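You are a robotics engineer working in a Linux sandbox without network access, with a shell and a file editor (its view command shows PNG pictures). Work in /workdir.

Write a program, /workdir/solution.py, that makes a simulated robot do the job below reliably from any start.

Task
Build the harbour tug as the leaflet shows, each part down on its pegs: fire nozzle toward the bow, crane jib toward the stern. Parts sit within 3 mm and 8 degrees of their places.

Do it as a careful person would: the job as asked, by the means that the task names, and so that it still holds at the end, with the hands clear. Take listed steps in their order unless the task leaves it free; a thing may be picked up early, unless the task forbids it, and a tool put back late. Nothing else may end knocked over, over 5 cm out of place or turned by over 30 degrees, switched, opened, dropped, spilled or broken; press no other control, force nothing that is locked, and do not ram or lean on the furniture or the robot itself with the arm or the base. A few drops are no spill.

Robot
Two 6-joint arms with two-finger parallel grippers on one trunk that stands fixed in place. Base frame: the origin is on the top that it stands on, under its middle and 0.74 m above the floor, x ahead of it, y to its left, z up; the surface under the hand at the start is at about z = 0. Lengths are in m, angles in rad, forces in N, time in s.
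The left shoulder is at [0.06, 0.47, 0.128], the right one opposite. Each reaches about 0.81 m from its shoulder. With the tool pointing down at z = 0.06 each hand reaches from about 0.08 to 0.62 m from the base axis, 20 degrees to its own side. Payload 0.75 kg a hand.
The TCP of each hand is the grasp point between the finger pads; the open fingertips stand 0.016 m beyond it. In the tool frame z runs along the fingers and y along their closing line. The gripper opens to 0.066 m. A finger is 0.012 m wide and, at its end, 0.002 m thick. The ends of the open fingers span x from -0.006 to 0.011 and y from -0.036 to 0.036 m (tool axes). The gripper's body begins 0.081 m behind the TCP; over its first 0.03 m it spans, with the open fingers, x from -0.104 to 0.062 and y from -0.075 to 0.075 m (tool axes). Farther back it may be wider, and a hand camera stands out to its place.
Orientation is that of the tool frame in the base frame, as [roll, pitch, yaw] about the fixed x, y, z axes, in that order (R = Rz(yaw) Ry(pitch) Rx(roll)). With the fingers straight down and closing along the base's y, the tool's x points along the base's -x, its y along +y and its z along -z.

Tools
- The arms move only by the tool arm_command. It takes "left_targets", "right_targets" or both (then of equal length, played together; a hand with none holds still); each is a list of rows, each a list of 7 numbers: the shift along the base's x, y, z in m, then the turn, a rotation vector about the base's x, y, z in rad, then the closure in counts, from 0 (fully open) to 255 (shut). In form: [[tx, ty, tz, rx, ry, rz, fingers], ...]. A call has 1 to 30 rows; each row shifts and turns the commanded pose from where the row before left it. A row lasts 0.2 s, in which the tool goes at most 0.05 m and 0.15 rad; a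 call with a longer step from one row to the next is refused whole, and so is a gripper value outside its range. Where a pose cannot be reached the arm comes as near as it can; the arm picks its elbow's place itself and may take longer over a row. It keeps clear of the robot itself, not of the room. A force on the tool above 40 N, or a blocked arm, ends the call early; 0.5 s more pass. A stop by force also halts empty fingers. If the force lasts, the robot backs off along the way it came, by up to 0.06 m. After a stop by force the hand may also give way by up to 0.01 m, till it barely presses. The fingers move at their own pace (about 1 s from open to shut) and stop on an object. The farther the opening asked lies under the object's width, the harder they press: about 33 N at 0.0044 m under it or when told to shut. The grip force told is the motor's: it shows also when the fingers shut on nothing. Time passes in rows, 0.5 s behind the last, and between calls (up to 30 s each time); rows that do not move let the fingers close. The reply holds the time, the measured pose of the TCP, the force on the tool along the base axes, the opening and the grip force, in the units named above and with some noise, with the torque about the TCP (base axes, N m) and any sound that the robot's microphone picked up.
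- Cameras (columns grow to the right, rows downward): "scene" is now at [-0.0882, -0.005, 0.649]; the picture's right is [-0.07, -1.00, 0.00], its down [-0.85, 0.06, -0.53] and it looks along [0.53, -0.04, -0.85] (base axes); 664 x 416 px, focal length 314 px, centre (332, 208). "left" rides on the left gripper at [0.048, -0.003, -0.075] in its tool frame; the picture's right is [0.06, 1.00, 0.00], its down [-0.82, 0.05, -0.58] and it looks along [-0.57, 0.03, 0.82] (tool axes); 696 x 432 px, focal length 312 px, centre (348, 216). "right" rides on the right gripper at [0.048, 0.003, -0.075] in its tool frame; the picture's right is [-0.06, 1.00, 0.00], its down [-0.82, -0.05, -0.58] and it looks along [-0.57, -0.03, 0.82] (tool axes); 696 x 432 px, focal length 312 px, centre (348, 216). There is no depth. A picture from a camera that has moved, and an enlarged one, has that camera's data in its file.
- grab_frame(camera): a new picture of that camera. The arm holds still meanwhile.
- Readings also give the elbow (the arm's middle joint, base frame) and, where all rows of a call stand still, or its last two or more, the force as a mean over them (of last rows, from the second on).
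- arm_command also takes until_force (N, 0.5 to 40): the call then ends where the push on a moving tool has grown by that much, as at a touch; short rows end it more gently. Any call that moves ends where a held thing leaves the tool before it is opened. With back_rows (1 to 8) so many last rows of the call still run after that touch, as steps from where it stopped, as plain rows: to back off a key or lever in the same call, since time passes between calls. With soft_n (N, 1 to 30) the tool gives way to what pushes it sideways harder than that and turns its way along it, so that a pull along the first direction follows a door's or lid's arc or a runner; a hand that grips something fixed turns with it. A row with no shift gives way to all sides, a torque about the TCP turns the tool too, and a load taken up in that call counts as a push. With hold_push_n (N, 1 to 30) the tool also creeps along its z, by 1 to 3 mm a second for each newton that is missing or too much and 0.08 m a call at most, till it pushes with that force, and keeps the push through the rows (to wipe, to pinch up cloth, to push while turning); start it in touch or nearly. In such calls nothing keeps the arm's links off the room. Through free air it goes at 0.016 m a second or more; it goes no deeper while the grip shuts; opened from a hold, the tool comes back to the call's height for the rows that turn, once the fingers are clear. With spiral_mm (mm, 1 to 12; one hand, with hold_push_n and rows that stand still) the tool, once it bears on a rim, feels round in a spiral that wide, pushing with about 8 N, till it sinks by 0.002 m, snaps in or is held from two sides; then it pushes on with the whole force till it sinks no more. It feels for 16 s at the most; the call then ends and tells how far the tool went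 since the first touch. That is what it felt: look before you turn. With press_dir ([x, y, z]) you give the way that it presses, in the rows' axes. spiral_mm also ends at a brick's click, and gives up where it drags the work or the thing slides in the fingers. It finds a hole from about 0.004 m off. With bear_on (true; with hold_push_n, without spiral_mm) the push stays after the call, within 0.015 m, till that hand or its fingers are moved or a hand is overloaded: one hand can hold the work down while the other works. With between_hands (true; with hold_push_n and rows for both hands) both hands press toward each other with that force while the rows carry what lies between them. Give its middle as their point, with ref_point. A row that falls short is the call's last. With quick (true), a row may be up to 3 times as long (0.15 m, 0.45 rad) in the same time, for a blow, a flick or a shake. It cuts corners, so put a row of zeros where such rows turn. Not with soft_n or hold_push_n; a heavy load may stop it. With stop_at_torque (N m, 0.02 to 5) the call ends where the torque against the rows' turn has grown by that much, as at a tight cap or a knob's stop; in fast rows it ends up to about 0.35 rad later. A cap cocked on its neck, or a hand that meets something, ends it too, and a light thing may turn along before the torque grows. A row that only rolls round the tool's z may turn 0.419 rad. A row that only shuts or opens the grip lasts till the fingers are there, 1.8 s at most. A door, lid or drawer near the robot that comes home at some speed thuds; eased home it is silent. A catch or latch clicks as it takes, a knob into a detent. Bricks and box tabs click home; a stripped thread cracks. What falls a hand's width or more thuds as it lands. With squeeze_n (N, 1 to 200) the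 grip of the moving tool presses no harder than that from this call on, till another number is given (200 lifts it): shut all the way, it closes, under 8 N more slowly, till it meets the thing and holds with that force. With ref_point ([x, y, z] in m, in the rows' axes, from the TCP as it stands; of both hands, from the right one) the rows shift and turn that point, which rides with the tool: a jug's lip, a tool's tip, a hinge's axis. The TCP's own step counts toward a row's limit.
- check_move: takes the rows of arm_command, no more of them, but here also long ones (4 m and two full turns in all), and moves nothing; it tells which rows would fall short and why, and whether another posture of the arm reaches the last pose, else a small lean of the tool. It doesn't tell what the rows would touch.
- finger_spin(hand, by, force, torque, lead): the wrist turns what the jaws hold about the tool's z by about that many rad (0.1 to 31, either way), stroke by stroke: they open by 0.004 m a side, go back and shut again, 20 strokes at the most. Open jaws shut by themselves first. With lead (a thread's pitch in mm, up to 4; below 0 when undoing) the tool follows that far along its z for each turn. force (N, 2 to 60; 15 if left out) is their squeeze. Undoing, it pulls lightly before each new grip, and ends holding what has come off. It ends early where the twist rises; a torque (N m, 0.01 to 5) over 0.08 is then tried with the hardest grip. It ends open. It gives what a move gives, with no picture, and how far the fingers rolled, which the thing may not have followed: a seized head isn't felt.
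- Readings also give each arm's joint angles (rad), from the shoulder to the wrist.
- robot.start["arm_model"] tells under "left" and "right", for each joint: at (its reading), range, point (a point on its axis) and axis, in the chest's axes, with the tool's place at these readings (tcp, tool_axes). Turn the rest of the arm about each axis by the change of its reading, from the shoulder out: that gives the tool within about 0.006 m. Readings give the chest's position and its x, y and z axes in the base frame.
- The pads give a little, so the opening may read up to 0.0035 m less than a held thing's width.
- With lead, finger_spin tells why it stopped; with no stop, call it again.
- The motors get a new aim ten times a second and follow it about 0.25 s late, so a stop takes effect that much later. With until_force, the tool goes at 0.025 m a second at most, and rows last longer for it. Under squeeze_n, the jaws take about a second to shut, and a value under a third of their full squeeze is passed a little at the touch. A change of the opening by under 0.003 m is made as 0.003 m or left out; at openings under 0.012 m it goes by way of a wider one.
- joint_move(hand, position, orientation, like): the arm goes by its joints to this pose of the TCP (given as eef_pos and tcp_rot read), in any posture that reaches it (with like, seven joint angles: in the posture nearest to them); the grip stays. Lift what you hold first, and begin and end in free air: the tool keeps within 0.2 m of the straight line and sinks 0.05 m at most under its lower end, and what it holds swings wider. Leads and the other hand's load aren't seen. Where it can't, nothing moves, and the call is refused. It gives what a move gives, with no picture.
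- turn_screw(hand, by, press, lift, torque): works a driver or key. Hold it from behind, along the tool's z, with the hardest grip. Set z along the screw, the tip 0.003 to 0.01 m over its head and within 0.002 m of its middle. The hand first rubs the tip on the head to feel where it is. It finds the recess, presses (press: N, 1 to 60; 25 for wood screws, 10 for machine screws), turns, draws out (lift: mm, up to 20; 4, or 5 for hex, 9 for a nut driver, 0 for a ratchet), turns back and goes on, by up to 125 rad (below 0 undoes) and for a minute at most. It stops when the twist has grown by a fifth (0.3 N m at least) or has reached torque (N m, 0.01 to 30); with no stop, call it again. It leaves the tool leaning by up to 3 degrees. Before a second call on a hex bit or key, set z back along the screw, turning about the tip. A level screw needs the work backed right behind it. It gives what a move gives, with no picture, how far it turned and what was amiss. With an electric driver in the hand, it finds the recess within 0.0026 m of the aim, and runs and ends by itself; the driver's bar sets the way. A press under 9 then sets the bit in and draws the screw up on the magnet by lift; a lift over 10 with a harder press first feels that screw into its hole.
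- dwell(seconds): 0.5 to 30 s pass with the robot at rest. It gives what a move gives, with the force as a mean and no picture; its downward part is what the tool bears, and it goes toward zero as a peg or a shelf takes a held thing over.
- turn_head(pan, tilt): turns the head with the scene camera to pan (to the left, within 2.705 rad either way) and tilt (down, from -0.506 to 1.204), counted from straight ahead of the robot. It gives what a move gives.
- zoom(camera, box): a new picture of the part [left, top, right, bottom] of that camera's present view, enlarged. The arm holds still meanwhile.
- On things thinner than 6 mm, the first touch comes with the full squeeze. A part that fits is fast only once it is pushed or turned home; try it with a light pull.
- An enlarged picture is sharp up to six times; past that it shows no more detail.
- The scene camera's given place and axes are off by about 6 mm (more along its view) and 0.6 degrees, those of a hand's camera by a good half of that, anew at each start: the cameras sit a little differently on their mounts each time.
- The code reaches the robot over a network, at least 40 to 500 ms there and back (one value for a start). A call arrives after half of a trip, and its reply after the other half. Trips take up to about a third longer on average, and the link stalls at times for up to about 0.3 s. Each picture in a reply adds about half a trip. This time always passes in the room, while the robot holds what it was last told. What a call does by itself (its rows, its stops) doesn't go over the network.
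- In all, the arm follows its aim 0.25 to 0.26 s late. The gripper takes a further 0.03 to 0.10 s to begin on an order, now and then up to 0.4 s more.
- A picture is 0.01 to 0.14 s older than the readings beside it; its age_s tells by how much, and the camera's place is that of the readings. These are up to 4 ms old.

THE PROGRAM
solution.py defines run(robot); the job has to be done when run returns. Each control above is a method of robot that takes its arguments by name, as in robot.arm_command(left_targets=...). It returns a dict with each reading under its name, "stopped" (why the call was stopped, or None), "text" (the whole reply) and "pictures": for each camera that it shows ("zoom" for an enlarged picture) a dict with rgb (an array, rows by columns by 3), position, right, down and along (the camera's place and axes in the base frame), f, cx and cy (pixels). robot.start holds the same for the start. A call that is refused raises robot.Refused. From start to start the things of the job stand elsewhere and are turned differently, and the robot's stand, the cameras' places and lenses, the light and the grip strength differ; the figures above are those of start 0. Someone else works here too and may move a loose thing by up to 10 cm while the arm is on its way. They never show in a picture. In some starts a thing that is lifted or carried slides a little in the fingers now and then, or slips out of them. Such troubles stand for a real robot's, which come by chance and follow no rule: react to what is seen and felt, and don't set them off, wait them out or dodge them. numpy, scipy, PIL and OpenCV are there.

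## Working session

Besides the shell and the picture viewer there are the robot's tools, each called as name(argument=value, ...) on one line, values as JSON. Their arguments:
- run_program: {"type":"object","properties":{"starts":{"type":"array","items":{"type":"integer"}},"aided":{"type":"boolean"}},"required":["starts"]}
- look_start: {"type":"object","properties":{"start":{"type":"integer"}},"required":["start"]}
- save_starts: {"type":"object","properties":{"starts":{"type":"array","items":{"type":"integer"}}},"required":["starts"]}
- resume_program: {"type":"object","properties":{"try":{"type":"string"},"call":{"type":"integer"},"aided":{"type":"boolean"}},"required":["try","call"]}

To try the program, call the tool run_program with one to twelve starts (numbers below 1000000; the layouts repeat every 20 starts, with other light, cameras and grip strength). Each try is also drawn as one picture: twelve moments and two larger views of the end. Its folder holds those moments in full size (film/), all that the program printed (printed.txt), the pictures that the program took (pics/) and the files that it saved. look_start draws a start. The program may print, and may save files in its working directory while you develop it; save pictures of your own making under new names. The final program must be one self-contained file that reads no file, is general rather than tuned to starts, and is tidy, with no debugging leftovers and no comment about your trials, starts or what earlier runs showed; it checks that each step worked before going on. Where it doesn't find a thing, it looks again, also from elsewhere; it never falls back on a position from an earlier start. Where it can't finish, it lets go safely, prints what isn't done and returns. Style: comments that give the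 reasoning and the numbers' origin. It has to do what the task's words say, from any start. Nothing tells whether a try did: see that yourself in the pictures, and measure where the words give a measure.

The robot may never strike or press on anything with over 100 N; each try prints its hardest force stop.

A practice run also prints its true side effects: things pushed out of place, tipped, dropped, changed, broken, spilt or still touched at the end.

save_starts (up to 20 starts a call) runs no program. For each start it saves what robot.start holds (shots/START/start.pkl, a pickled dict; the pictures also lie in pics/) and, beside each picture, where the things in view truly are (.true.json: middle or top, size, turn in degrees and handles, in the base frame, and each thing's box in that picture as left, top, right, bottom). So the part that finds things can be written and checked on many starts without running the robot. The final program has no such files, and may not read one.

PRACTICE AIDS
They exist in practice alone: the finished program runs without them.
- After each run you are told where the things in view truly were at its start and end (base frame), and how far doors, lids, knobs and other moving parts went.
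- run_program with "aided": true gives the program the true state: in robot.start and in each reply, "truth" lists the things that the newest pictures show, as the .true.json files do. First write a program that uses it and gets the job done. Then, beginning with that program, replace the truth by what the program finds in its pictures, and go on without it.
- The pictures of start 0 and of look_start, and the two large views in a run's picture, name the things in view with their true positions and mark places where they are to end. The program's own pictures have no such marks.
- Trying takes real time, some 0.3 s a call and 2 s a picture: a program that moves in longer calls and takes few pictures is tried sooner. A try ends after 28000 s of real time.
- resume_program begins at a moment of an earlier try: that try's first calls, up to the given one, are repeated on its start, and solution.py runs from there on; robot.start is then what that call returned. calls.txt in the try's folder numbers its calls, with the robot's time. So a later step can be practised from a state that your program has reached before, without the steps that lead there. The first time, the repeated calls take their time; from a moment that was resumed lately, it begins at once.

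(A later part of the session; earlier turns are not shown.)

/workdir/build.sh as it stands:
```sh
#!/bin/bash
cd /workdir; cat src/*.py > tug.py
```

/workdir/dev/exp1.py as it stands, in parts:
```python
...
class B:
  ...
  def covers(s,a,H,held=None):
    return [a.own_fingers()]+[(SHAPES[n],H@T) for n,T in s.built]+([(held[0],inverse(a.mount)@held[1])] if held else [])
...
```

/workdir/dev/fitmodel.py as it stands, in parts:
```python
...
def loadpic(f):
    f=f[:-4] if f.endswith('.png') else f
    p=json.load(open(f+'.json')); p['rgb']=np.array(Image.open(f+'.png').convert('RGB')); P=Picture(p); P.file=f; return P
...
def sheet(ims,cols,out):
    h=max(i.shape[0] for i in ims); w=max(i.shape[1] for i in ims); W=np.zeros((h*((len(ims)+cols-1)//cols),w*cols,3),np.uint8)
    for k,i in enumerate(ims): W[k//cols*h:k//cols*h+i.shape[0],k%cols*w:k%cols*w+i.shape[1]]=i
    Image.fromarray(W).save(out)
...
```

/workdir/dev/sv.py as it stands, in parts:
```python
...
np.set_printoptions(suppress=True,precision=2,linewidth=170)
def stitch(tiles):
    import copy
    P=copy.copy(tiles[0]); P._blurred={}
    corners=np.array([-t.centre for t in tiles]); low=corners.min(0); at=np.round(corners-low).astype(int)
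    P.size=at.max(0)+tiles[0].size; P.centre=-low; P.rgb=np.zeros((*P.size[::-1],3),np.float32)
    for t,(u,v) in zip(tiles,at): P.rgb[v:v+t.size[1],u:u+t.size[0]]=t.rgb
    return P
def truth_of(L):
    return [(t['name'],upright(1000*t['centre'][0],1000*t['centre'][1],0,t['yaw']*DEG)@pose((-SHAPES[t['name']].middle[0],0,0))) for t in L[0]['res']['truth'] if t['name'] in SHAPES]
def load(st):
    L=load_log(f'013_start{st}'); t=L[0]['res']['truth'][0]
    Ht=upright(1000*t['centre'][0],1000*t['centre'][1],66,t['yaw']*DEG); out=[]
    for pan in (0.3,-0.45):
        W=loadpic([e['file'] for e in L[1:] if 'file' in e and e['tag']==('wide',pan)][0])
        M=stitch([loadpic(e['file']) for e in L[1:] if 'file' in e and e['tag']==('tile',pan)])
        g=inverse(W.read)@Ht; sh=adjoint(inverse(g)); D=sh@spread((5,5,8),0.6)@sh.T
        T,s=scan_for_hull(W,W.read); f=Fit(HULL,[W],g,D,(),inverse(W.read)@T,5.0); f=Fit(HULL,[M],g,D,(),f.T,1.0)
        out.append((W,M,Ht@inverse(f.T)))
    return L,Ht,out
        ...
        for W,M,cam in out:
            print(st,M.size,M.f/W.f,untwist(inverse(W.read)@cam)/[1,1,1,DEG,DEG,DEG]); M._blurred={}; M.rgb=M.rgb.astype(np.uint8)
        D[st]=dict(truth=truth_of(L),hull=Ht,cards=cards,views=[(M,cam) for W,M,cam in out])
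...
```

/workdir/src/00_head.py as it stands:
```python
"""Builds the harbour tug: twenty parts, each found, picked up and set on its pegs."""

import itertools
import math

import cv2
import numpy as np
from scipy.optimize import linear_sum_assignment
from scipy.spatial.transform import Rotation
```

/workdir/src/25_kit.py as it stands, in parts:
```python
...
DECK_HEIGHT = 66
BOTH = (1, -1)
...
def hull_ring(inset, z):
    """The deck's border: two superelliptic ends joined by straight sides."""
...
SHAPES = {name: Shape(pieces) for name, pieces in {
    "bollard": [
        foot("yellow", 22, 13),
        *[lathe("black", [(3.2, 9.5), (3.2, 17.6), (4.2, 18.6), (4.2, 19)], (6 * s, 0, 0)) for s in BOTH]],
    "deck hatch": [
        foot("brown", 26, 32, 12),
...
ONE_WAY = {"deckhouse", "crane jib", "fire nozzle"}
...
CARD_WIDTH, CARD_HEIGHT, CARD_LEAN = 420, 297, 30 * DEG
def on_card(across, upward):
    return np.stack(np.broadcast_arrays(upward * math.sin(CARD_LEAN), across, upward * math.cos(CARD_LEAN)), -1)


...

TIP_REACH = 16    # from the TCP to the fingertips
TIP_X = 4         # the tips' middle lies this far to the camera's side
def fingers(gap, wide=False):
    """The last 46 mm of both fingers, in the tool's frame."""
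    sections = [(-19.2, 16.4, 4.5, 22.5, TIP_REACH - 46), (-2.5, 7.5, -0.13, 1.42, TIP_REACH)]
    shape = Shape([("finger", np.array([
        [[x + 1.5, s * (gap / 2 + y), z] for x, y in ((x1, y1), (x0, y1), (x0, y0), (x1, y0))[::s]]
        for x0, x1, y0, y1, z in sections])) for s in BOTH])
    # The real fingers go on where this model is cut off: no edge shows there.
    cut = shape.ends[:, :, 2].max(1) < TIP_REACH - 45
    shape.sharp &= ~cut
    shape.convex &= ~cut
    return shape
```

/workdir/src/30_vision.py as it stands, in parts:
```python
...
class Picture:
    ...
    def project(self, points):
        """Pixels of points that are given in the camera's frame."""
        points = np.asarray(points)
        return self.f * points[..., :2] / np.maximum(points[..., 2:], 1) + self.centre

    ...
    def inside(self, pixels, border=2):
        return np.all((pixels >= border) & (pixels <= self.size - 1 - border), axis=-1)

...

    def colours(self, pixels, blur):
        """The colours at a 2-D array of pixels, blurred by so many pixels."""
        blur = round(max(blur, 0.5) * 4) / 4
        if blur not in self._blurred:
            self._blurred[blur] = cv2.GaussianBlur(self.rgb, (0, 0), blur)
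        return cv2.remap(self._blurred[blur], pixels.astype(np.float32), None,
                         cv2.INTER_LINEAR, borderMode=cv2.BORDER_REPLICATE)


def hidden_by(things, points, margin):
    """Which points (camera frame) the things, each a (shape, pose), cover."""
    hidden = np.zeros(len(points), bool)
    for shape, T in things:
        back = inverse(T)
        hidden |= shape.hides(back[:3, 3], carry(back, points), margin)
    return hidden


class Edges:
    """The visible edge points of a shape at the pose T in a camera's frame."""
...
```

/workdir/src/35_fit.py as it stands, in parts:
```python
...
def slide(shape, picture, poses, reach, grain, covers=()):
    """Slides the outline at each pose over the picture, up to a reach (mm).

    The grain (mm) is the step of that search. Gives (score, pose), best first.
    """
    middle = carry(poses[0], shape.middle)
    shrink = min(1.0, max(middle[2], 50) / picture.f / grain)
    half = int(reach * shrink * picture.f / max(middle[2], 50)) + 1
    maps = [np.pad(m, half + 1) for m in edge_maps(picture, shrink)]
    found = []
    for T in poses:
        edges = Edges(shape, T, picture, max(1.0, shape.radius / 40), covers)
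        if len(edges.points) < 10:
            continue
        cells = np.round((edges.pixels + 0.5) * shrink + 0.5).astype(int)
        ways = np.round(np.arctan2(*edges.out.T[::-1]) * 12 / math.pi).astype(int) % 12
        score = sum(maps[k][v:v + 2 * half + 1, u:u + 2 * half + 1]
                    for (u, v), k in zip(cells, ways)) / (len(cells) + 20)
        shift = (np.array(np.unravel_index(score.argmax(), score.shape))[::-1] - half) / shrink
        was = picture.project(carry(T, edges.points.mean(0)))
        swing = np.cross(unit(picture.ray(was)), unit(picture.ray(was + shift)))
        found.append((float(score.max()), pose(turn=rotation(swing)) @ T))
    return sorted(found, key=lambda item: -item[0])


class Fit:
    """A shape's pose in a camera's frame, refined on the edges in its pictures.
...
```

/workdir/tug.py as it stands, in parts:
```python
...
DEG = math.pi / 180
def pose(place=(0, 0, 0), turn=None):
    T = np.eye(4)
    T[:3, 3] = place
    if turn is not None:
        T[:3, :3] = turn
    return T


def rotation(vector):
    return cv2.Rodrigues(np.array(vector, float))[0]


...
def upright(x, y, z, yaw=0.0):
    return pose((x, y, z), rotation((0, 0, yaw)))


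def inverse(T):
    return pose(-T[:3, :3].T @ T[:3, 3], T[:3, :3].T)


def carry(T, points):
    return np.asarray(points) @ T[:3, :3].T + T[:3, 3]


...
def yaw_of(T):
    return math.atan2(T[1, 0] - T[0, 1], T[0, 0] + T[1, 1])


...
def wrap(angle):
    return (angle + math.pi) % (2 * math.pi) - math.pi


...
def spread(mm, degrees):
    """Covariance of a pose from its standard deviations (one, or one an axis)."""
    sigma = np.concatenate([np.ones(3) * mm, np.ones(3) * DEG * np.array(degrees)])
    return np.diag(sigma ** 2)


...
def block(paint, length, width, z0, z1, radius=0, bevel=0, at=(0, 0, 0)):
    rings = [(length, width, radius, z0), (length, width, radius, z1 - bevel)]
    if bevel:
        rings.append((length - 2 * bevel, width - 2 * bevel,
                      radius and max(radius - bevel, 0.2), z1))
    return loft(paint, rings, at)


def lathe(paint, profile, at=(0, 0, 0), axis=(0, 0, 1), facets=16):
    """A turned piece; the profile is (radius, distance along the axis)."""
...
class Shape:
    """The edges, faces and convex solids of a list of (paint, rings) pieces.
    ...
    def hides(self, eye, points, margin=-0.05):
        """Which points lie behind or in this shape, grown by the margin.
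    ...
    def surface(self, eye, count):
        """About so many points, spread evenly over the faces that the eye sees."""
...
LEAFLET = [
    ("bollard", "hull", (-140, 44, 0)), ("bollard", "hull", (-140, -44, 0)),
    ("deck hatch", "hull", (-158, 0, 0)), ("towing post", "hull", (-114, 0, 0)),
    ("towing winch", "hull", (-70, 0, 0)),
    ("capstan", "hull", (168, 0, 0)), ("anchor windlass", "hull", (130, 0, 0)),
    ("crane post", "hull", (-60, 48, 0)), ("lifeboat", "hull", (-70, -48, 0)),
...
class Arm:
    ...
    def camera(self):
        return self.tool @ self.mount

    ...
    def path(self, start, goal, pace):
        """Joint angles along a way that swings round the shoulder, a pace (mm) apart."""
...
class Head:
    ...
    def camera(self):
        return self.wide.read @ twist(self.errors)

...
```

View /tmp/a.png

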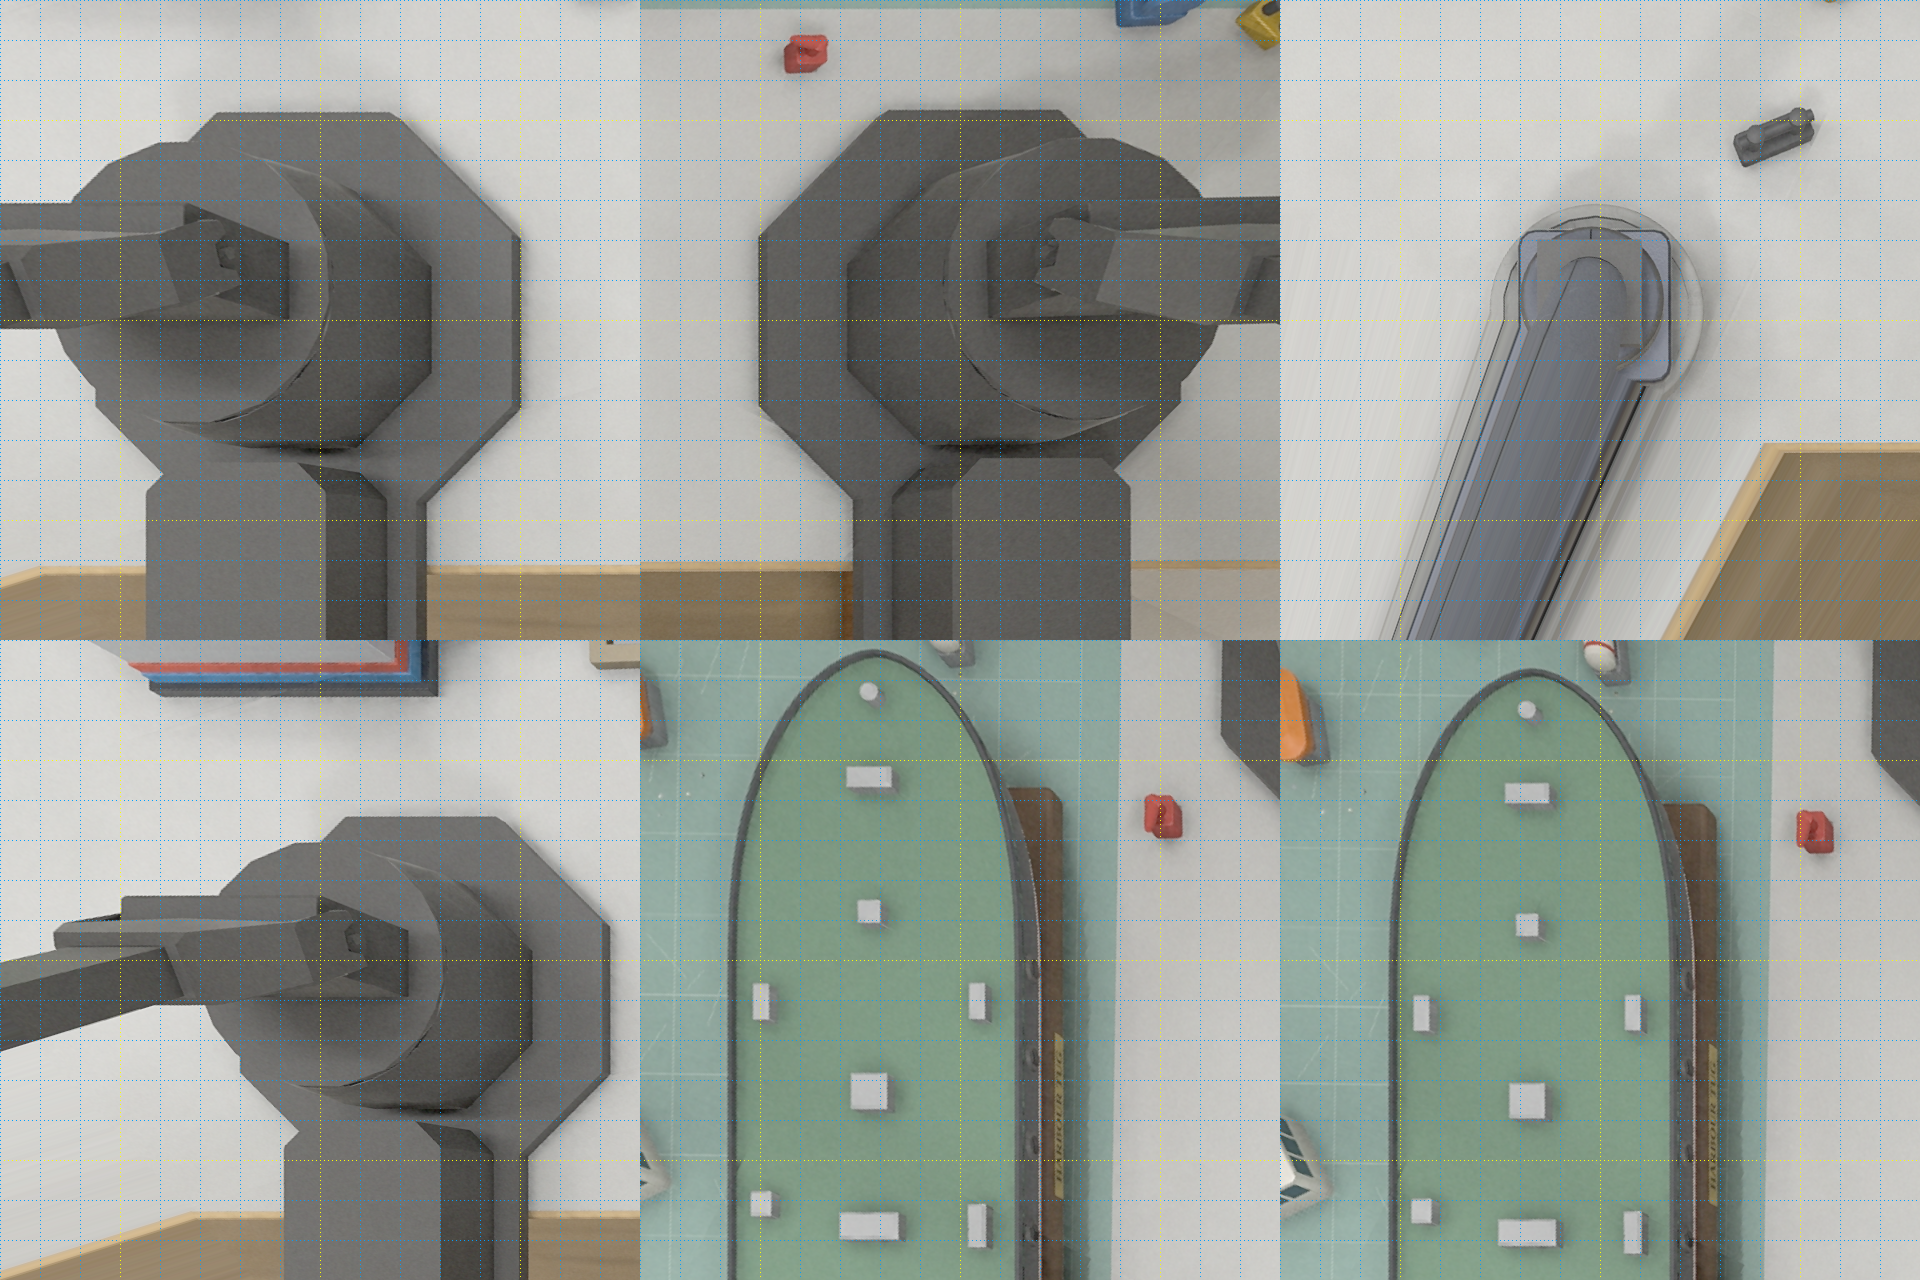

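```bash
cd /workdir && cat > src/20_paint.py <<'E'

# The colour of each paint on a face that looks up, where the mat and the
# table together have a brightness of 155.
PAINTS = {
    "yellow": (150, 118, 38), "orange": (208, 102, 42), "red": (165, 42, 38), "blue": (48, 76, 118),
    "brown": (138, 96, 60), "tan": (172, 150, 105), "white": (210, 206, 200), "grey": (128, 130, 131),
    "black": (54, 55, 54), "peg": (163, 163, 165), "roofing": (153, 156, 153), "glass": (35, 55, 65)}
PAINT_INDEX = {name: k for k, name in enumerate(PAINTS)}
E
python3 - <<'E'
s=open('/workdir/src/25_kit.py').read()
s=s.replace('Shape([("finger", np.array([','Shape([("black", np.array([')
s=s.replace('''TIP_REACH = 16 ''','''CARD = Shape([("white", np.array([
    [on_card(s * CARD_WIDTH / 2, up) + (back, 0, 0) for s, back in ((1, deep), (1, 0), (-1, 0), (-1, deep))]
    for up, deep in ((0, 150), (CARD_HEIGHT, 1))]))])

# What stands in the way of hands and eyes: the hull on its stand, and the
# robot's own post and arm bases.
HULL_BODY = Shape([("black", np.array([hull_ring(0, z)[::2] for z in (-DECK_HEIGHT, 0)])),
                   block("brown", 324, 104, -DECK_HEIGHT, 14 - DECK_HEIGHT)])
ROBOT_BODY = Shape([
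    lathe("black", [(52, 0), (52, 90)]), lathe("black", [(34, 90), (34, 560)]),
    *[piece for s in BOTH for piece in (
        block("black", 204, 204, 0, 8, 84, at=(60, 470 * s, 0)),
        lathe("black", [(68, 0), (68, 80), (40, 150)], (60, 470 * s, 0)),
        block("black", 140, 108, 0, 60, at=(-80, 470 * s, 0)))]])

TIP_REACH = 16 ''')
open('/workdir/src/25_kit.py','w').write(s)
s=open('/workdir/src/30_vision.py').read()
s=s.replace('''    def colours(self''','''    def with_pixels(self, rgb, corner):
        """The same view with other pixels, whose top left is this pixel here."""
        other = copy.copy(self)
        other.rgb, other.size, other._blurred = rgb, np.array(rgb.shape[1::-1]), {}
        other.centre = self.centre - corner
        return other

    def crop(self, pixels, border):
        low = (pixels.min(0) - border).clip(0, self.size - 8).astype(int)
        high = (pixels.max(0) + border).clip(low + 8, self.size).astype(int)
        return self.with_pixels(self.rgb[low[1]:high[1], low[0]:high[0]], low)

    def colours(self''')
s=s.replace('''def hidden_by(''','''def stitch(wide, tiles):
    """Joins enlarged tiles of a wide picture, each brought to that one's exposure."""
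    corners = np.array([tiles[0].centre - tile.centre for tile in tiles]).round().astype(int)
    low = corners.min(0)
    rgb = np.zeros((*(corners.max(0) - low + tiles[0].size)[::-1], 3), np.float32)
    for tile, (u, v) in zip(tiles, corners - low):
        same = wide.crop(wide.project([tile.ray((0, 0)) * 9, tile.ray(tile.size) * 9]), 0)
        rgb[v:v + tile.size[1], u:u + tile.size[0]] = tile.rgb * same.rgb.mean((0, 1)) / tile.rgb.mean((0, 1))
    return tiles[0].with_pixels(rgb, low)


def hidden_by(''')
open('/workdir/src/30_vision.py','w').write(s)
s=open('/workdir/src/00_head.py').read()
s=s.replace('import itertools','import copy\nimport itertools')
open('/workdir/src/00_head.py','w').write(s)
E
cat > src/37_survey.py <<'E'


# --------------------------------------------------------------------------
# Finding loose parts: spots that stand out, each tried with every shape.
# --------------------------------------------------------------------------

def tints(rgb):
    """Redness, yellowness and log brightness: shade changes only the last."""
    top = rgb.max(-1) + 10.0
    return np.stack([(rgb[..., 0] - rgb[..., 1]) / top, (rgb[..., 1] - rgb[..., 2]) / top, np.log(top)], -1)


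PAINT_TINTS = tints(np.array(list(PAINTS.values()), float)) - (0, 0, math.log(165))


def likeness(seen, paint):
    """0 to 1; casts and shadows shift the hue by about 0.12, the brightness by 0.4."""
    return np.exp(-0.5 * np.sum(((seen - paint) / (0.12, 0.15, 0.4)) ** 2, -1))


def paint_match(shape, T, picture, light, covers):
    """How well the colours inside a shape's outline suit its paints."""
    eye = inverse(T)[:3, 3]
    points, face = shape.surface(eye, 120)
    seen = carry(T, points)
    pixels = picture.project(seen)
    keep = picture.inside(pixels) & ~shape.hides(eye, points) & ~hidden_by(covers, seen, 0.7)
    colours = tints(picture.colours(pixels[None], 0.5)[0]) - (0, 0, light)
    # Upright faces are darker by 0.4.
    paints = PAINT_TINTS[shape.paints[face]] - np.outer(1 - np.abs(shape.normals[face, 2]), (0, 0, 0.4))
    return likeness(colours, paints)[keep].sum() / (keep.sum() + 3)


def standing(shape, camera, T, like):
    """The pose `like`, shifted level until its middle lies in line with that of T (camera frame)."""
    middle, ray = carry(like, shape.middle), camera[:3, :3] @ carry(T, shape.middle)
    return pose(camera[:3, 3] + ray * (middle[2] - camera[2, 3]) / ray[2] - middle) @ like


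class Sighting:
    """The best fit of a part near some poses (true frame), up to a reach (mm) off them."""

    def __init__(self, name, picture, camera, poses, reach, covers, light):
        self.name, shape, view = name, SHAPES[name], inverse(camera)
        middle = carry(view @ poses[0], shape.middle)
        picture = picture.crop(picture.project(middle[None]), (shape.radius + reach + 4) * 1.3 * picture.f / middle[2])
        self.pose, self.quality, self.paint, self.length = poses[0], 0, 0, 0
        tried = slide(shape, picture, [view @ T for T in poses], reach, 0.7, covers)
        self.rough = tried[0][0] if tried else 0
        for score, T, k in tried[:2]:
            T = view @ standing(shape, camera, T, poses[k])
            fit = Fit(shape, [picture], T, spread((3, 3, 1), (0.3, 0.3, 5)), covers, rough=1.0)
            if fit.quality > self.quality:
                self.pose, self.quality, self.length = camera @ fit.T, fit.quality, fit.length
                self.paint = paint_match(shape, fit.T, picture, light, covers)


class Survey:
    """Searches a picture for loose parts, leaving out what the known things cover."""

    def __init__(self, picture, camera, known):
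        self.picture, self.camera = picture, camera
        self.covers = [(shape, inverse(camera) @ T) for shape, T in known]
        half = cv2.resize(picture.rgb, None, fx=0.5, fy=0.5, interpolation=cv2.INTER_AREA)
        self.tints = tints(cv2.GaussianBlur(half, (0, 0), 0.8))
        ground = tints(cv2.medianBlur(half.clip(0, 255).astype(np.uint8), 61).astype(np.float32))
        # At the mat's border, a pixel may be like the ground a little way off.
        # Shadows only darken, so a darker pixel must differ by more.
        steps = [self.tints - np.roll(ground, shift, (0, 1)) for shift in ((0, 0), (10, 0), (-10, 0), (0, 10), (0, -10))]
        odd = np.min([np.sum((step / np.where(step < (-9, -9, 0), 0.3, (0.1, 0.1, 0.15))) ** 2, -1) for step in steps], 0) > 1
        v, u = np.indices(odd.shape)
        self.depth, places = self.meet(np.stack([u, v], -1), 10)
        self.open = ((self.depth > 0) & (self.depth < 1300) & np.all((places > TABLE[0]) & (places < TABLE[1]), -1)
                     & (half.max(2) > 0)).astype(np.uint8)
        for shape, T in self.covers:
            self.blot(self.open, shape, T)
        self.light = np.median(ground[..., 2][self.open > 0]) if self.open.any() else 0
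        self.odd = cv2.morphologyEx(odd * self.open, cv2.MORPH_OPEN, np.ones((2, 2)))

    def meet(self, cells, height):
        """The depths at which these half-size pixels see a level, and the places there."""
        slopes = (2 * cells + 0.5 - self.picture.centre) / self.picture.f
        rays = slopes @ self.camera[:3, :2].T + self.camera[:3, 2]
        depth = (height - self.camera[2, 3]) / np.minimum(rays[..., 2], -1e-3)
        return depth, self.camera[:2, 3] + depth[..., None] * rays[..., :2]

    def blot(self, mask, shape, T):
        """Clears a shape's image, and two pixels round it, from a half-size mask."""
        for _, rings in shape.pieces:
            seen = carry(T, rings.reshape(-1, 3))
            seen = seen[seen[:, 2] > 10]
            if len(seen) > 2:
                border = cv2.convexHull((self.picture.project(seen) / 2).round().astype(np.int32))
                cv2.fillConvexPoly(mask, border, 0)
                cv2.polylines(mask, [border], True, 0, 3)

    def spots(self):
        """The cells of each spot that is big enough to be some of a part (50 square mm)."""
        count, labels = cv2.connectedComponents(cv2.morphologyEx(self.odd, cv2.MORPH_CLOSE, np.ones((7, 7))))
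        spots = [np.argwhere((labels == k) & (self.odd > 0))[:, ::-1] for k in np.flatnonzero(np.bincount(labels.ravel()) > 15)[1:]]
        return [cells for cells in spots if len(cells) * self.pitch(cells) ** 2 > 50]

    def pitch(self, cells):
        return 2 * self.depth[cells[0, 1], cells[0, 0]] / self.picture.f if len(cells) else 0

    def try_spot(self, cells, names):
        colours = self.tints[cells[:, 1], cells[:, 0]] - (0, 0, self.light - 0.2)
        area = (likeness(colours[:, None], PAINT_TINTS) > 0.4).sum(0) * self.pitch(cells) ** 2
        centre, radius = cv2.minEnclosingCircle(cells.astype(np.float32))
        radius *= self.pitch(cells)
        found = []
        for name in names:
            shape = SHAPES[name]
            place = self.meet(np.array(centre), shape.middle[2])[1]
            face = shape.surface(self.camera[:3, 3] - (*place, 0), 60)[1]
            need = np.bincount(shape.paints[face], minlength=len(PAINTS)) / 60 * shape.radius ** 2
            if np.minimum(need, area).sum() < 0.3 * need.sum() or radius > shape.radius + 50:
                continue
            turn = 360 if name in ONE_WAY else 180
            poses = [upright(*place, 0, yaw) @ pose(-shape.middle * (1, 1, 0))
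                     for yaw in np.arange(0, turn * DEG, 2.5 / shape.radius)]
            sighting = Sighting(name, self.picture, self.camera, poses, abs(radius - shape.radius) + 6, self.covers, self.light)
            found.append(sighting)
        return found
E
sed -i 's/^TIP_REACH = 16 /# The corners of the part of the table on which the kit is looked for.\nTABLE = ((-70, -880), (640, 640))\n\nTIP_REACH = 16 /' src/25_kit.py
python3 - <<'E'
s=open('/workdir/src/35_fit.py').read()
s=s.replace("    for T in poses:\n        edges = Edges(shape, T, picture, max(1.0","    for number, T in enumerate(poses):\n        edges = Edges(shape, T, picture, max(1.0")
s=s.replace("pose(turn=rotation(swing)) @ T))","pose(turn=rotation(swing)) @ T, number))").replace("Gives (score, pose), best first.","Gives (score, pose, its number), best first.")
open('/workdir/src/35_fit.py','w').write(s)
s=open('/workdir/dev/sv.py').read()
a=s.index('def stitch'); b=s.index('def truth_of'); s=s[:a]+s[b:]
s=s.replace("M=stitch([","M=stitch(W,[").replace("M.rgb=M.rgb.astype(np.uint8)","M.rgb=M.rgb.clip(0,255).astype(np.uint8)")
open('/workdir/dev/sv.py','w').write(s)
E
./build.sh; python3 dev/sv.py >/dev/null; cat > dev/sv2.py <<'E'
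import sys; sys.path[:0]=['/workdir','/workdir/dev']
from sv import *
D=pickle.load(open('dev/survey.pkl','rb'))
for st in map(int,sys.argv[1:]):
    d=D[st]
    for M,cam in d['views']:
        M.rgb=M.rgb.astype(np.float32); t0=time.time()
        S=Survey(M,cam,[(HULL_BODY,d['hull']),(ROBOT_BODY,np.eye(4))]+[(CARD,T) for T in d['cards']]); t1=time.time()
        for cells in S.spots():
            p=S.meet(cells.mean(0),10)[1]; tr=[n for n,W in d['truth'] if np.linalg.norm(W[:2,3]-p)<30]
            F=sorted(S.try_spot(cells,list(SHAPES)),key=lambda s:-s.quality*s.paint)
            print(st,p.round(),int(len(cells)*S.pitch(cells)**2),tr,len(F),' | '.join('%s r%.2f q%.2f p%.2f L%d'%(s.name[-8:],s.rough,s.quality,s.paint,s.length) for s in F[:3]))
        print('time %.1f %.1f'%(t1-t0,time.time()-t1))
E
python3 dev/sv2.py 38
```

```text
38 [525. 473.] 225 [] 5 ife raft r0.29 q0.35 p0.71 L282 | mast r0.22 q0.21 p0.70 L333 | windlass r0.25 q0.30 p0.46 L348
38 [525. 169.] 997 [] 0 
38 [432. 317.] 1503 ['crane jib'] 11 bollard r0.69 q0.74 p0.71 L214 | rane jib r0.75 q0.70 p0.67 L338 | lifeboat r0.42 q0.34 p0.54 L273
38 [312. 422.] 8044 [] 1 eckhouse r0.30 q0.27 p0.64 L1530
38 [282. 584.] 6029 [] 6 mast r0.28 q0.30 p0.31 L378 | eckhouse r0.22 q0.23 p0.36 L1433 | ing post r0.41 q0.40 p0.17 L304
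38 [362. 162.] 5290 ['deckhouse'] 5 eckhouse r0.64 q0.72 p0.74 L1498 | eelhouse r0.31 q0.29 p0.53 L721 | windlass r0.33 q0.36 p0.43 L377
38 [428.  76.] 666 ['towing post'] 3 ing post r0.64 q0.68 p0.47 L201 | bollard r0.39 q0.46 p0.20 L213 | ke stack r0.40 q0.37 p0.14 L269
38 [386. 164.] 53 ['deckhouse'] 0 
38 [270. 282.] 511 [] 2 radar r0.58 q0.75 p0.80 L290 | ng winch r0.19 q0.23 p0.13 L497
38 [218. 285.] 216 [] 0 
38 [ 62. 634.] 88 [] 1 bollard r0.19 q0.19 p0.26 L160
38 [109. 327.] 267 [] 5 mast r0.45 q0.70 p0.75 L377 | capstan r0.24 q0.31 p0.79 L137 | ife raft r0.25 q0.33 p0.58 L281
38 [-60. 384.] 419 [] 3 capstan r0.22 q0.21 p0.65 L137 | ife raft r0.29 q0.27 p0.35 L303 | ck hatch r0.17 q0.20 p0.09 L422
38 [-60.  29.] 835 [] 7 capstan r0.28 q0.20 p0.72 L143 | windlass r0.33 q0.28 p0.41 L401 | ife raft r0.37 q0.32 p0.32 L270
38 [-67. -72.] 293 [] 0 
time 0.2 9.3
38 [ 590. -822.] 1132 [] 7 ing post r0.28 q0.27 p0.55 L260 | windlass r0.26 q0.25 p0.52 L320 | bollard r0.22 q0.21 p0.33 L202
38 [ 327. -726.] 6535 [] 0 
38 [ 604. -140.] 772 [] 7 mast r0.24 q0.28 p0.74 L343 | ife raft r0.25 q0.69 p0.22 L65 | eelhouse r0.20 q0.23 p0.63 L367
38 [ 487. -289.] 3526 [] 7 roof r0.78 q0.77 p0.77 L373 | e nozzle r0.31 q0.42 p0.29 L107 | capstan r0.38 q0.30 p0.14 L131
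38 [ 452. -415.] 534 ['bollard'] 2 bollard r0.66 q0.75 p0.65 L215 | ke stack r0.42 q0.41 p0.01 L251
38 [ 378. -502.] 1031 ['lifeboat'] 7 lifeboat r0.71 q0.74 p0.78 L262 | rane jib r0.30 q0.29 p0.68 L253 | ane post r0.31 q0.28 p0.35 L260
38 [ 522. -185.] 248 [] 0 
38 [ 303. -595.] 558 ['fire nozzle'] 3 e nozzle r0.62 q0.73 p0.49 L179 | ife raft r0.30 q0.31 p0.37 L286 | capstan r0.30 q0.34 p0.26 L137
38 [ 368. -429.] 349 ['capstan'] 4 capstan r0.51 q0.70 p0.76 L140 | ife raft r0.29 q0.41 p0.28 L293 | windlass r0.22 q0.35 p0.23 L397
38 [ 296. -505.] 3089 ['towing winch'] 9 ng winch r0.62 q0.79 p0.81 L419 | ck hatch r0.64 q0.79 p0.70 L403 | radar r0.47 q0.46 p0.54 L294
38 [518. -91.] 180 [] 0 
38 [ 335. -445.] 634 ['life raft'] 6 ife raft r0.66 q0.74 p0.65 L283 | capstan r0.41 q0.42 p0.46 L139 | mast r0.23 q0.28 p0.30 L359
38 [ 466. -166.] 183 [] 4 windlass r0.45 q0.69 p0.56 L130 | capstan r0.41 q0.43 p0.46 L105 | ife raft r0.33 q0.37 p0.28 L176
38 [ 214. -560.] 278 [] 2 capstan r0.11 q0.13 p0.27 L140 | ife raft r0.15 q0.17 p0.11 L286
38 [  38. -766.] 7607 [] 0 
38 [ 201. -359.] 678 ['smoke stack'] 8 ke stack r0.73 q0.76 p0.60 L257 | bollard r0.40 q0.36 p0.38 L207 | capstan r0.45 q0.40 p0.29 L139
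38 [ -56. -667.] 1313 [] 6 eckhouse r0.20 q0.27 p0.80 L1324 | eelhouse r0.23 q0.23 p0.55 L651 | windlass r0.22 q0.20 p0.49 L369
38 [ 149. -180.] 613 ['crane post'] 5 ane post r0.65 q0.74 p0.74 L282 | rane jib r0.26 q0.26 p0.40 L327 | lifeboat r0.27 q0.30 p0.32 L285
38 [  78. -206.] 1306 [] 7 eelhouse r0.64 q0.71 p0.75 L736 | ife raft r0.38 q0.39 p0.57 L299 | mast r0.23 q0.23 p0.50 L379
38 [ -63. -386.] 468 [] 4 ife raft r0.29 q0.24 p0.25 L257 | windlass r0.22 q0.20 p0.25 L419 | ck hatch r0.23 q0.25 p0.06 L441
38 [-60. -29.] 982 [] 7 ife raft r0.37 q0.30 p0.43 L295 | capstan r0.27 q0.21 p0.53 L135 | windlass r0.32 q0.32 p0.30 L370
time 0.2 14.0
```

```bash
cd /workdir && python3 - <<'E'
s=open('/workdir/src/37_survey.py').read()
s=s.replace('''        self.rough = tried[0][0] if tried else 0
        for score, T, k in tried[:2]:
''','''        for score, T, k in tried[:2]:
            if score < 0.33:
                break
''')
s=s.replace('''                self.paint = paint_match(shape, fit.T, picture, light, covers)
''','''                self.paint = paint_match(shape, fit.T, picture, light, covers)

    @property
    def good(self):
        """The right shape has a quality of about 0.7, the best wrong one under 0.5."""
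        return self.quality > 0.55 and self.paint > 0.33 and self.length > 5 * SHAPES[self.name].radius
''')
s+='''
    def parts(self, names):
        """Sightings of the named parts. What one leaves of its spot is tried again."""
        found, waiting = [], self.spots()
        while waiting:
            cells = waiting.pop()
            good = [sighting for sighting in self.try_spot(cells, names) if sighting.good]
            if good:
                best = max(good, key=lambda sighting: (sighting.quality - 0.45) * sighting.paint * sighting.length)
                found.append(best)
                self.covers.append((SHAPES[best.name], inverse(self.camera) @ best.pose))
                self.blot(self.odd, *self.covers[-1])
                rest = np.zeros_like(self.odd)
                rest[cells[:, 1], cells[:, 0]] = self.odd[cells[:, 1], cells[:, 0]]
                if rest.sum() < len(cells):
                    waiting += self.spots(rest)
        return found
'''
s=s.replace("found, waiting = [], self.spots()","found, waiting = [], self.spots(self.odd)").replace("def spots(self):","def spots(self, odd):").replace("cv2.morphologyEx(self.odd, cv2.MORPH_CLOSE","cv2.morphologyEx(odd, cv2.MORPH_CLOSE").replace("(labels == k) & (self.odd > 0)","(labels == k) & (odd > 0)")
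open('/workdir/src/37_survey.py','w').write(s)
E
./build.sh; cat > dev/sv3.py <<'E'
import sys; sys.path[:0]=['/workdir','/workdir/dev']
from sv import *
from collections import Counter
D=pickle.load(open('dev/survey.pkl','rb')); ims=[]
for st in map(int,sys.argv[1:]):
    d=D[st]; allf=[]
    for M,cam in d['views']:
        M.rgb=M.rgb.astype(np.float32); t0=time.time()
        S=Survey(M,cam,[(HULL_BODY,d['hull']),(ROBOT_BODY,np.eye(4))]+[(CARD,T) for T in d['cards']]); F=S.parts(list(SHAPES))
        allf+=[s for s in F if all(np.linalg.norm(s.pose[:2,3]-o.pose[:2,3])>10 for o in allf)]
        im=cv2.resize(M.rgb,S.odd.shape[::-1]); im[S.open==0]*=0.6; im[S.odd>0]=(255,0,255); ims.append(im.astype(np.uint8)[:480,:664])
        print(st,'time %.1f'%(time.time()-t0),'min q %.2f p %.2f'%(min(s.quality for s in F),min(s.paint for s in F)))
    need=Counter(n for n,_,_ in LEAFLET); got=Counter(s.name for s in allf); print('  missing',dict(need-got),'extra',dict(got-need))
    for n,W in d['truth']:
        m=[s for s in allf if s.name==n and np.linalg.norm(s.pose[:2,3]-W[:2,3])<5]
        if not m: print('   not found',n,W[:2,3])
        elif n!='capstan':
            e=wrap(yaw_of(m[0].pose)-yaw_of(W)) if n in ONE_WAY else wrap(2*(yaw_of(m[0].pose)-yaw_of(W)))/2
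            if abs(e)>3*DEG: print('   yaw off',n,e/DEG)
    d['found']=[(s.name,s.pose) for s in allf]
sheet(ims,3,'/tmp/a.png')
E
python3 dev/sv3.py 20 25 28 33 36 38
```

```text
20 time 7.8 min q 0.68 p 0.57
20 time 7.7 min q 0.70 p 0.60
  missing {'deckhouse': 1, 'mast': 1} extra {}
   not found deckhouse [417. 390.]
25 time 12.0 min q 0.64 p 0.63
25 time 11.3 min q 0.62 p 0.65
  missing {'bollard': 2, 'crane jib': 1} extra {}
   not found bollard [150.  36.]
   not found bollard [89.  4.]
   not found crane jib [426.56 -20.7 ]
28 time 11.9 min q 0.68 p 0.56
28 time 8.4 min q 0.67 p 0.54
  missing {'roof': 1, 'mast': 1} extra {}
33 time 7.8 min q 0.64 p 0.60
33 time 14.1 min q 0.62 p 0.61
  missing {'anchor windlass': 1} extra {}
   not found anchor windlass [473.  44.]
36 time 8.2 min q 0.72 p 0.69
36 time 9.6 min q 0.70 p 0.63
  missing {'deckhouse': 1, 'mast': 1} extra {}
   not found deckhouse [447. 102.]
38 time 7.9 min q 0.68 p 0.47
38 time 11.4 min q 0.69 p 0.49
  missing {'life raft': 1, 'smoke stack': 1} extra {}
   not found life raft [172. -14.]
   not found smoke stack [443.   6.]
```

View /tmp/a.png

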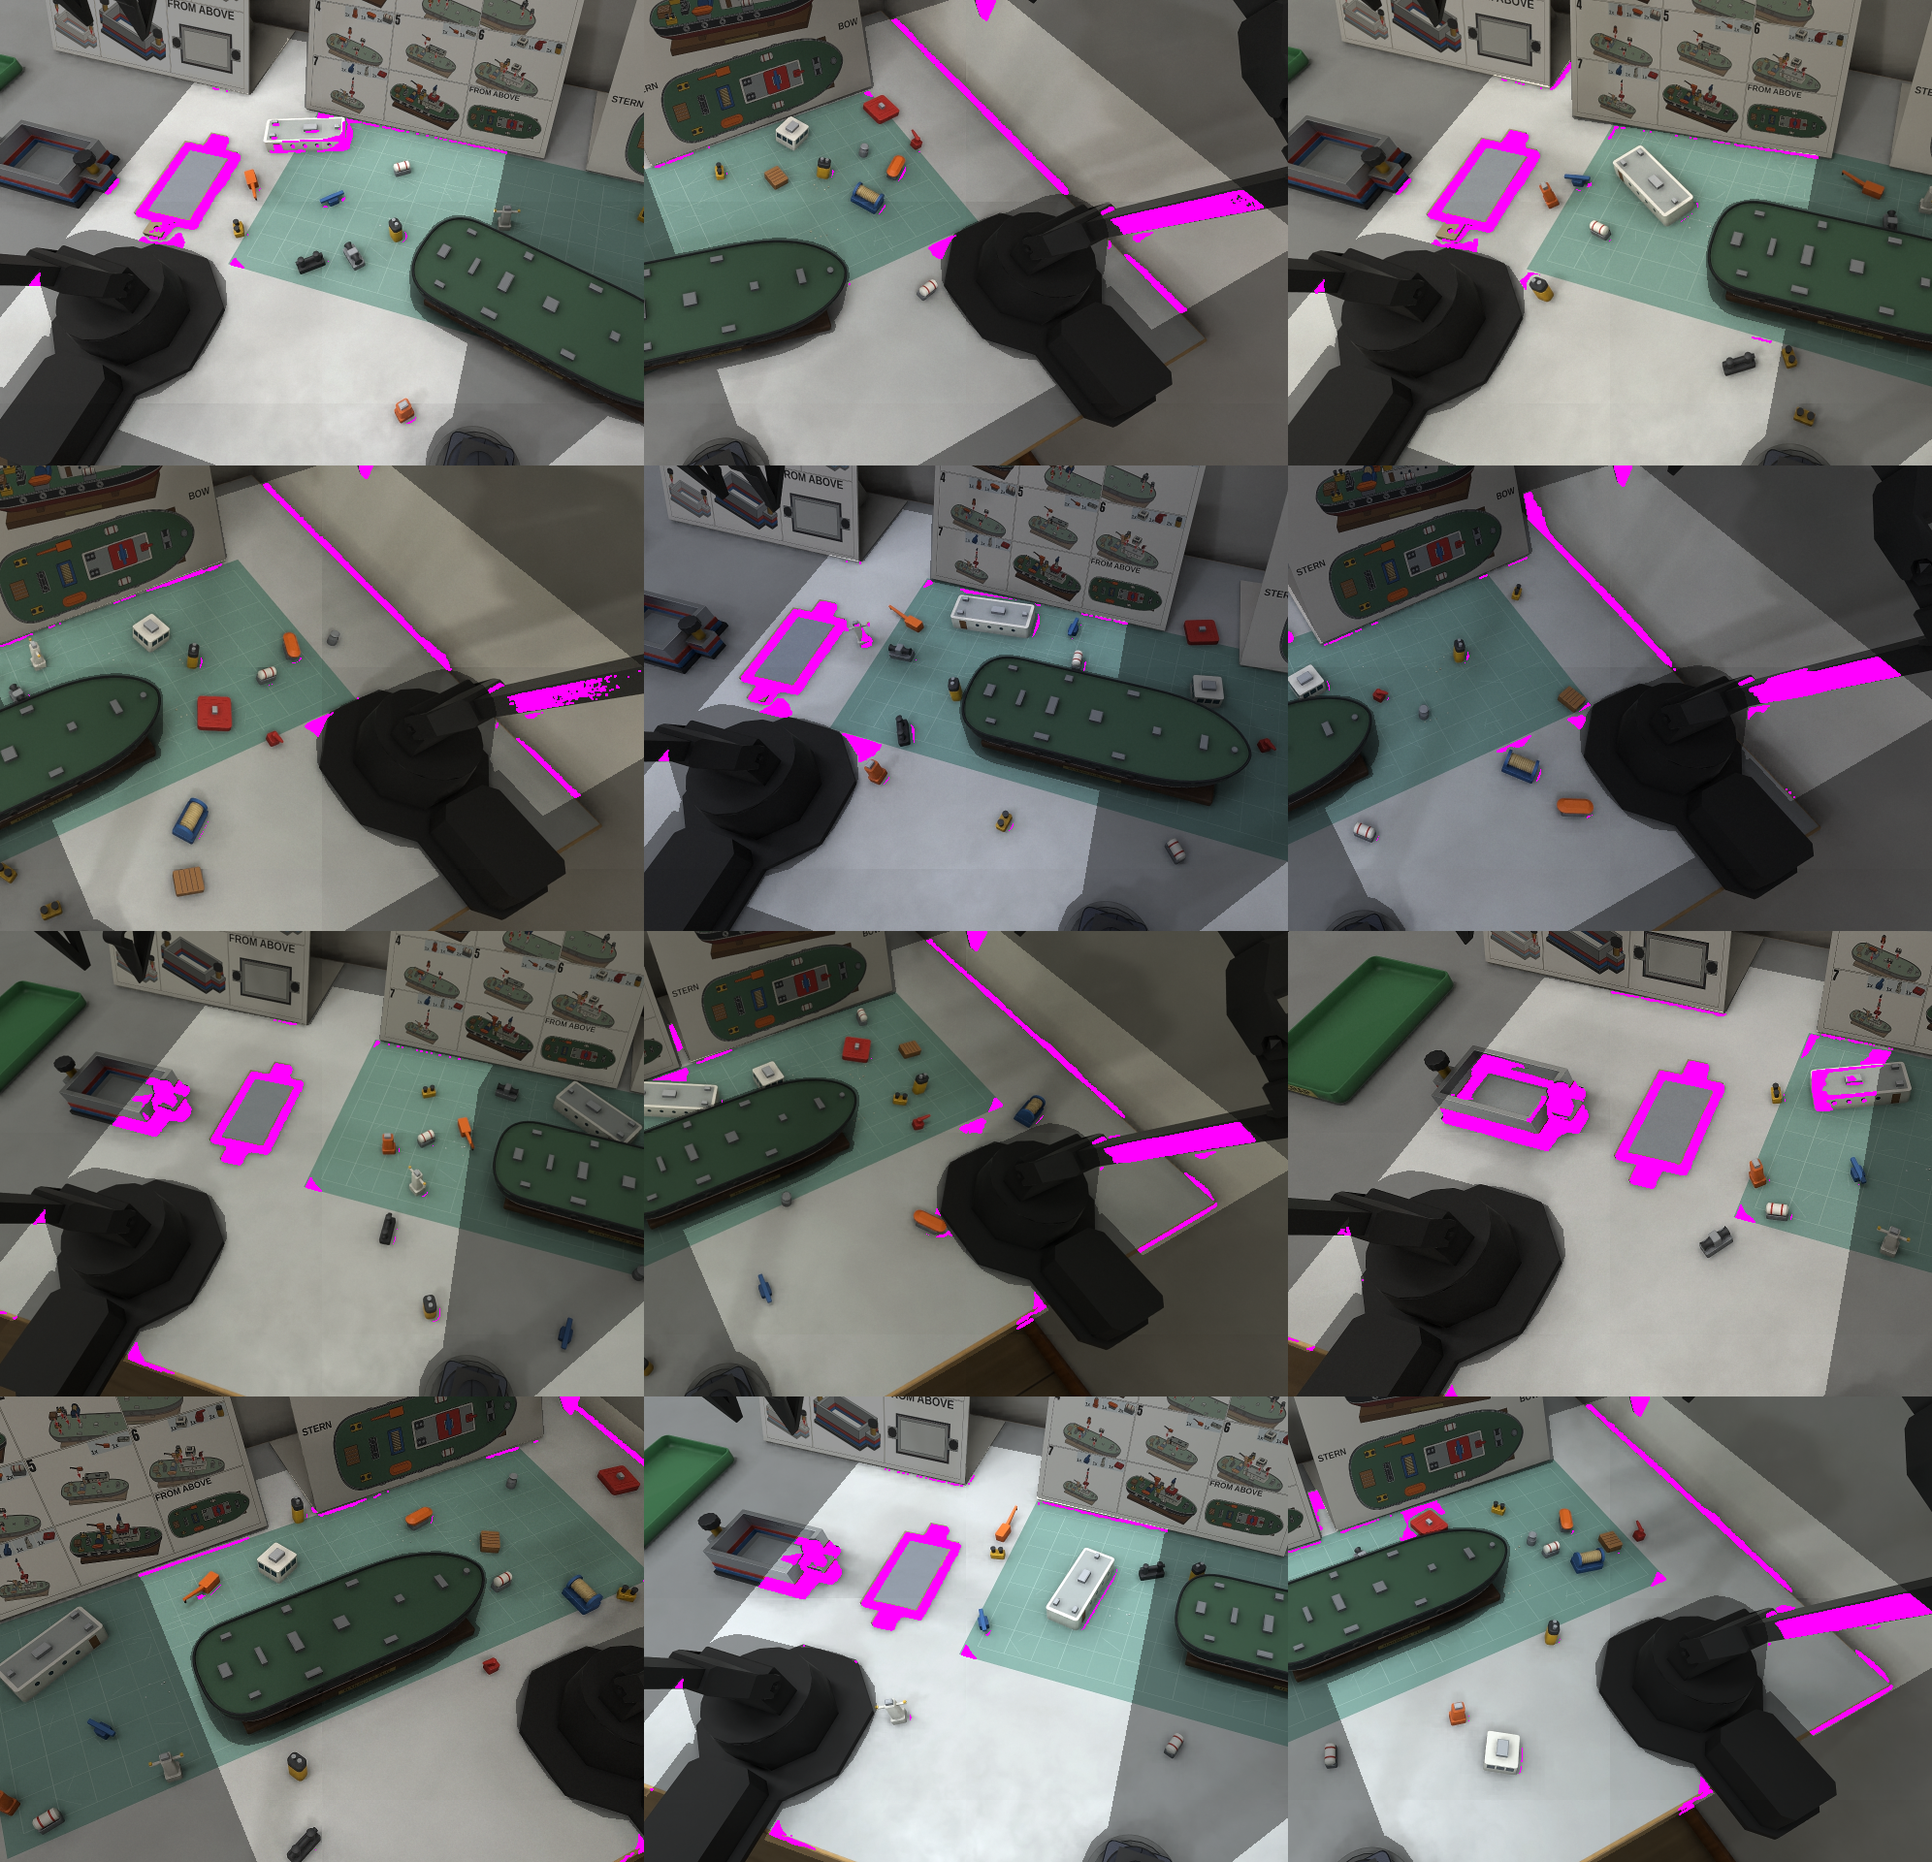

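```bash
cd /workdir && cat > /tmp/t.py <<'E'
import sys; sys.path[:0]=['/workdir','/workdir/dev']
from sv import *
ims=[]
for st in range(20):
    M=loadpic(f'shots/{st}/pics/000_scene'); cam=M.read
    xs=np.arange(800,-150,-3.); ys=np.arange(-300,-1000,-3.)
    X=np.stack(np.broadcast_arrays(xs[:,None],ys[None],0*xs[:,None]),-1)
    px=M.project(carry(inverse(cam),X)); im=M.colours(px,0.5)*M.inside(px)[...,None]; im=(255*(im/255)**0.8).astype(np.uint8)
    for v in range(-900,-300,100): im[::6,int((-300-v)/3)]=(255,255,0)
    for v in range(0,800,100): im[int((800-v)/3),::6]=(255,255,0)
    cv2.putText(im,str(st),(5,20),0,0.7,(255,0,0),2); ims.append(im)
sheet(ims,7,'/tmp/a.png')
E
python3 /tmp/t.py; python3 - <<'E'
import sys; sys.path[:0]=['/workdir','/workdir/dev']
from sv import *
ims=[]
for f in ('runs/013_start28/pics/036_left','runs/013_start28/pics/051_right','runs/013_start36/pics/'):
    if f.endswith('/'): continue
    P=loadpic(f); im=cv2.resize((255*(P.rgb/255)**0.6).astype(np.uint8),None,fx=1.4,fy=1.4)
    sh=Shape([lathe("black",[(52,0),(52,60)]),lathe("black",[(25,0),(25,500)],(0,0,80),(-0.25,0,1))])
    e=Edges(sh,inverse(P.read),P,6)
    for u,v in e.pixels*1.4: cv2.circle(im,(round(u),round(v)),1,(255,0,255),-1)
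    ims.append(im)
sheet(ims,2,'/tmp/b.png')
E
```

```text
(no output)
```

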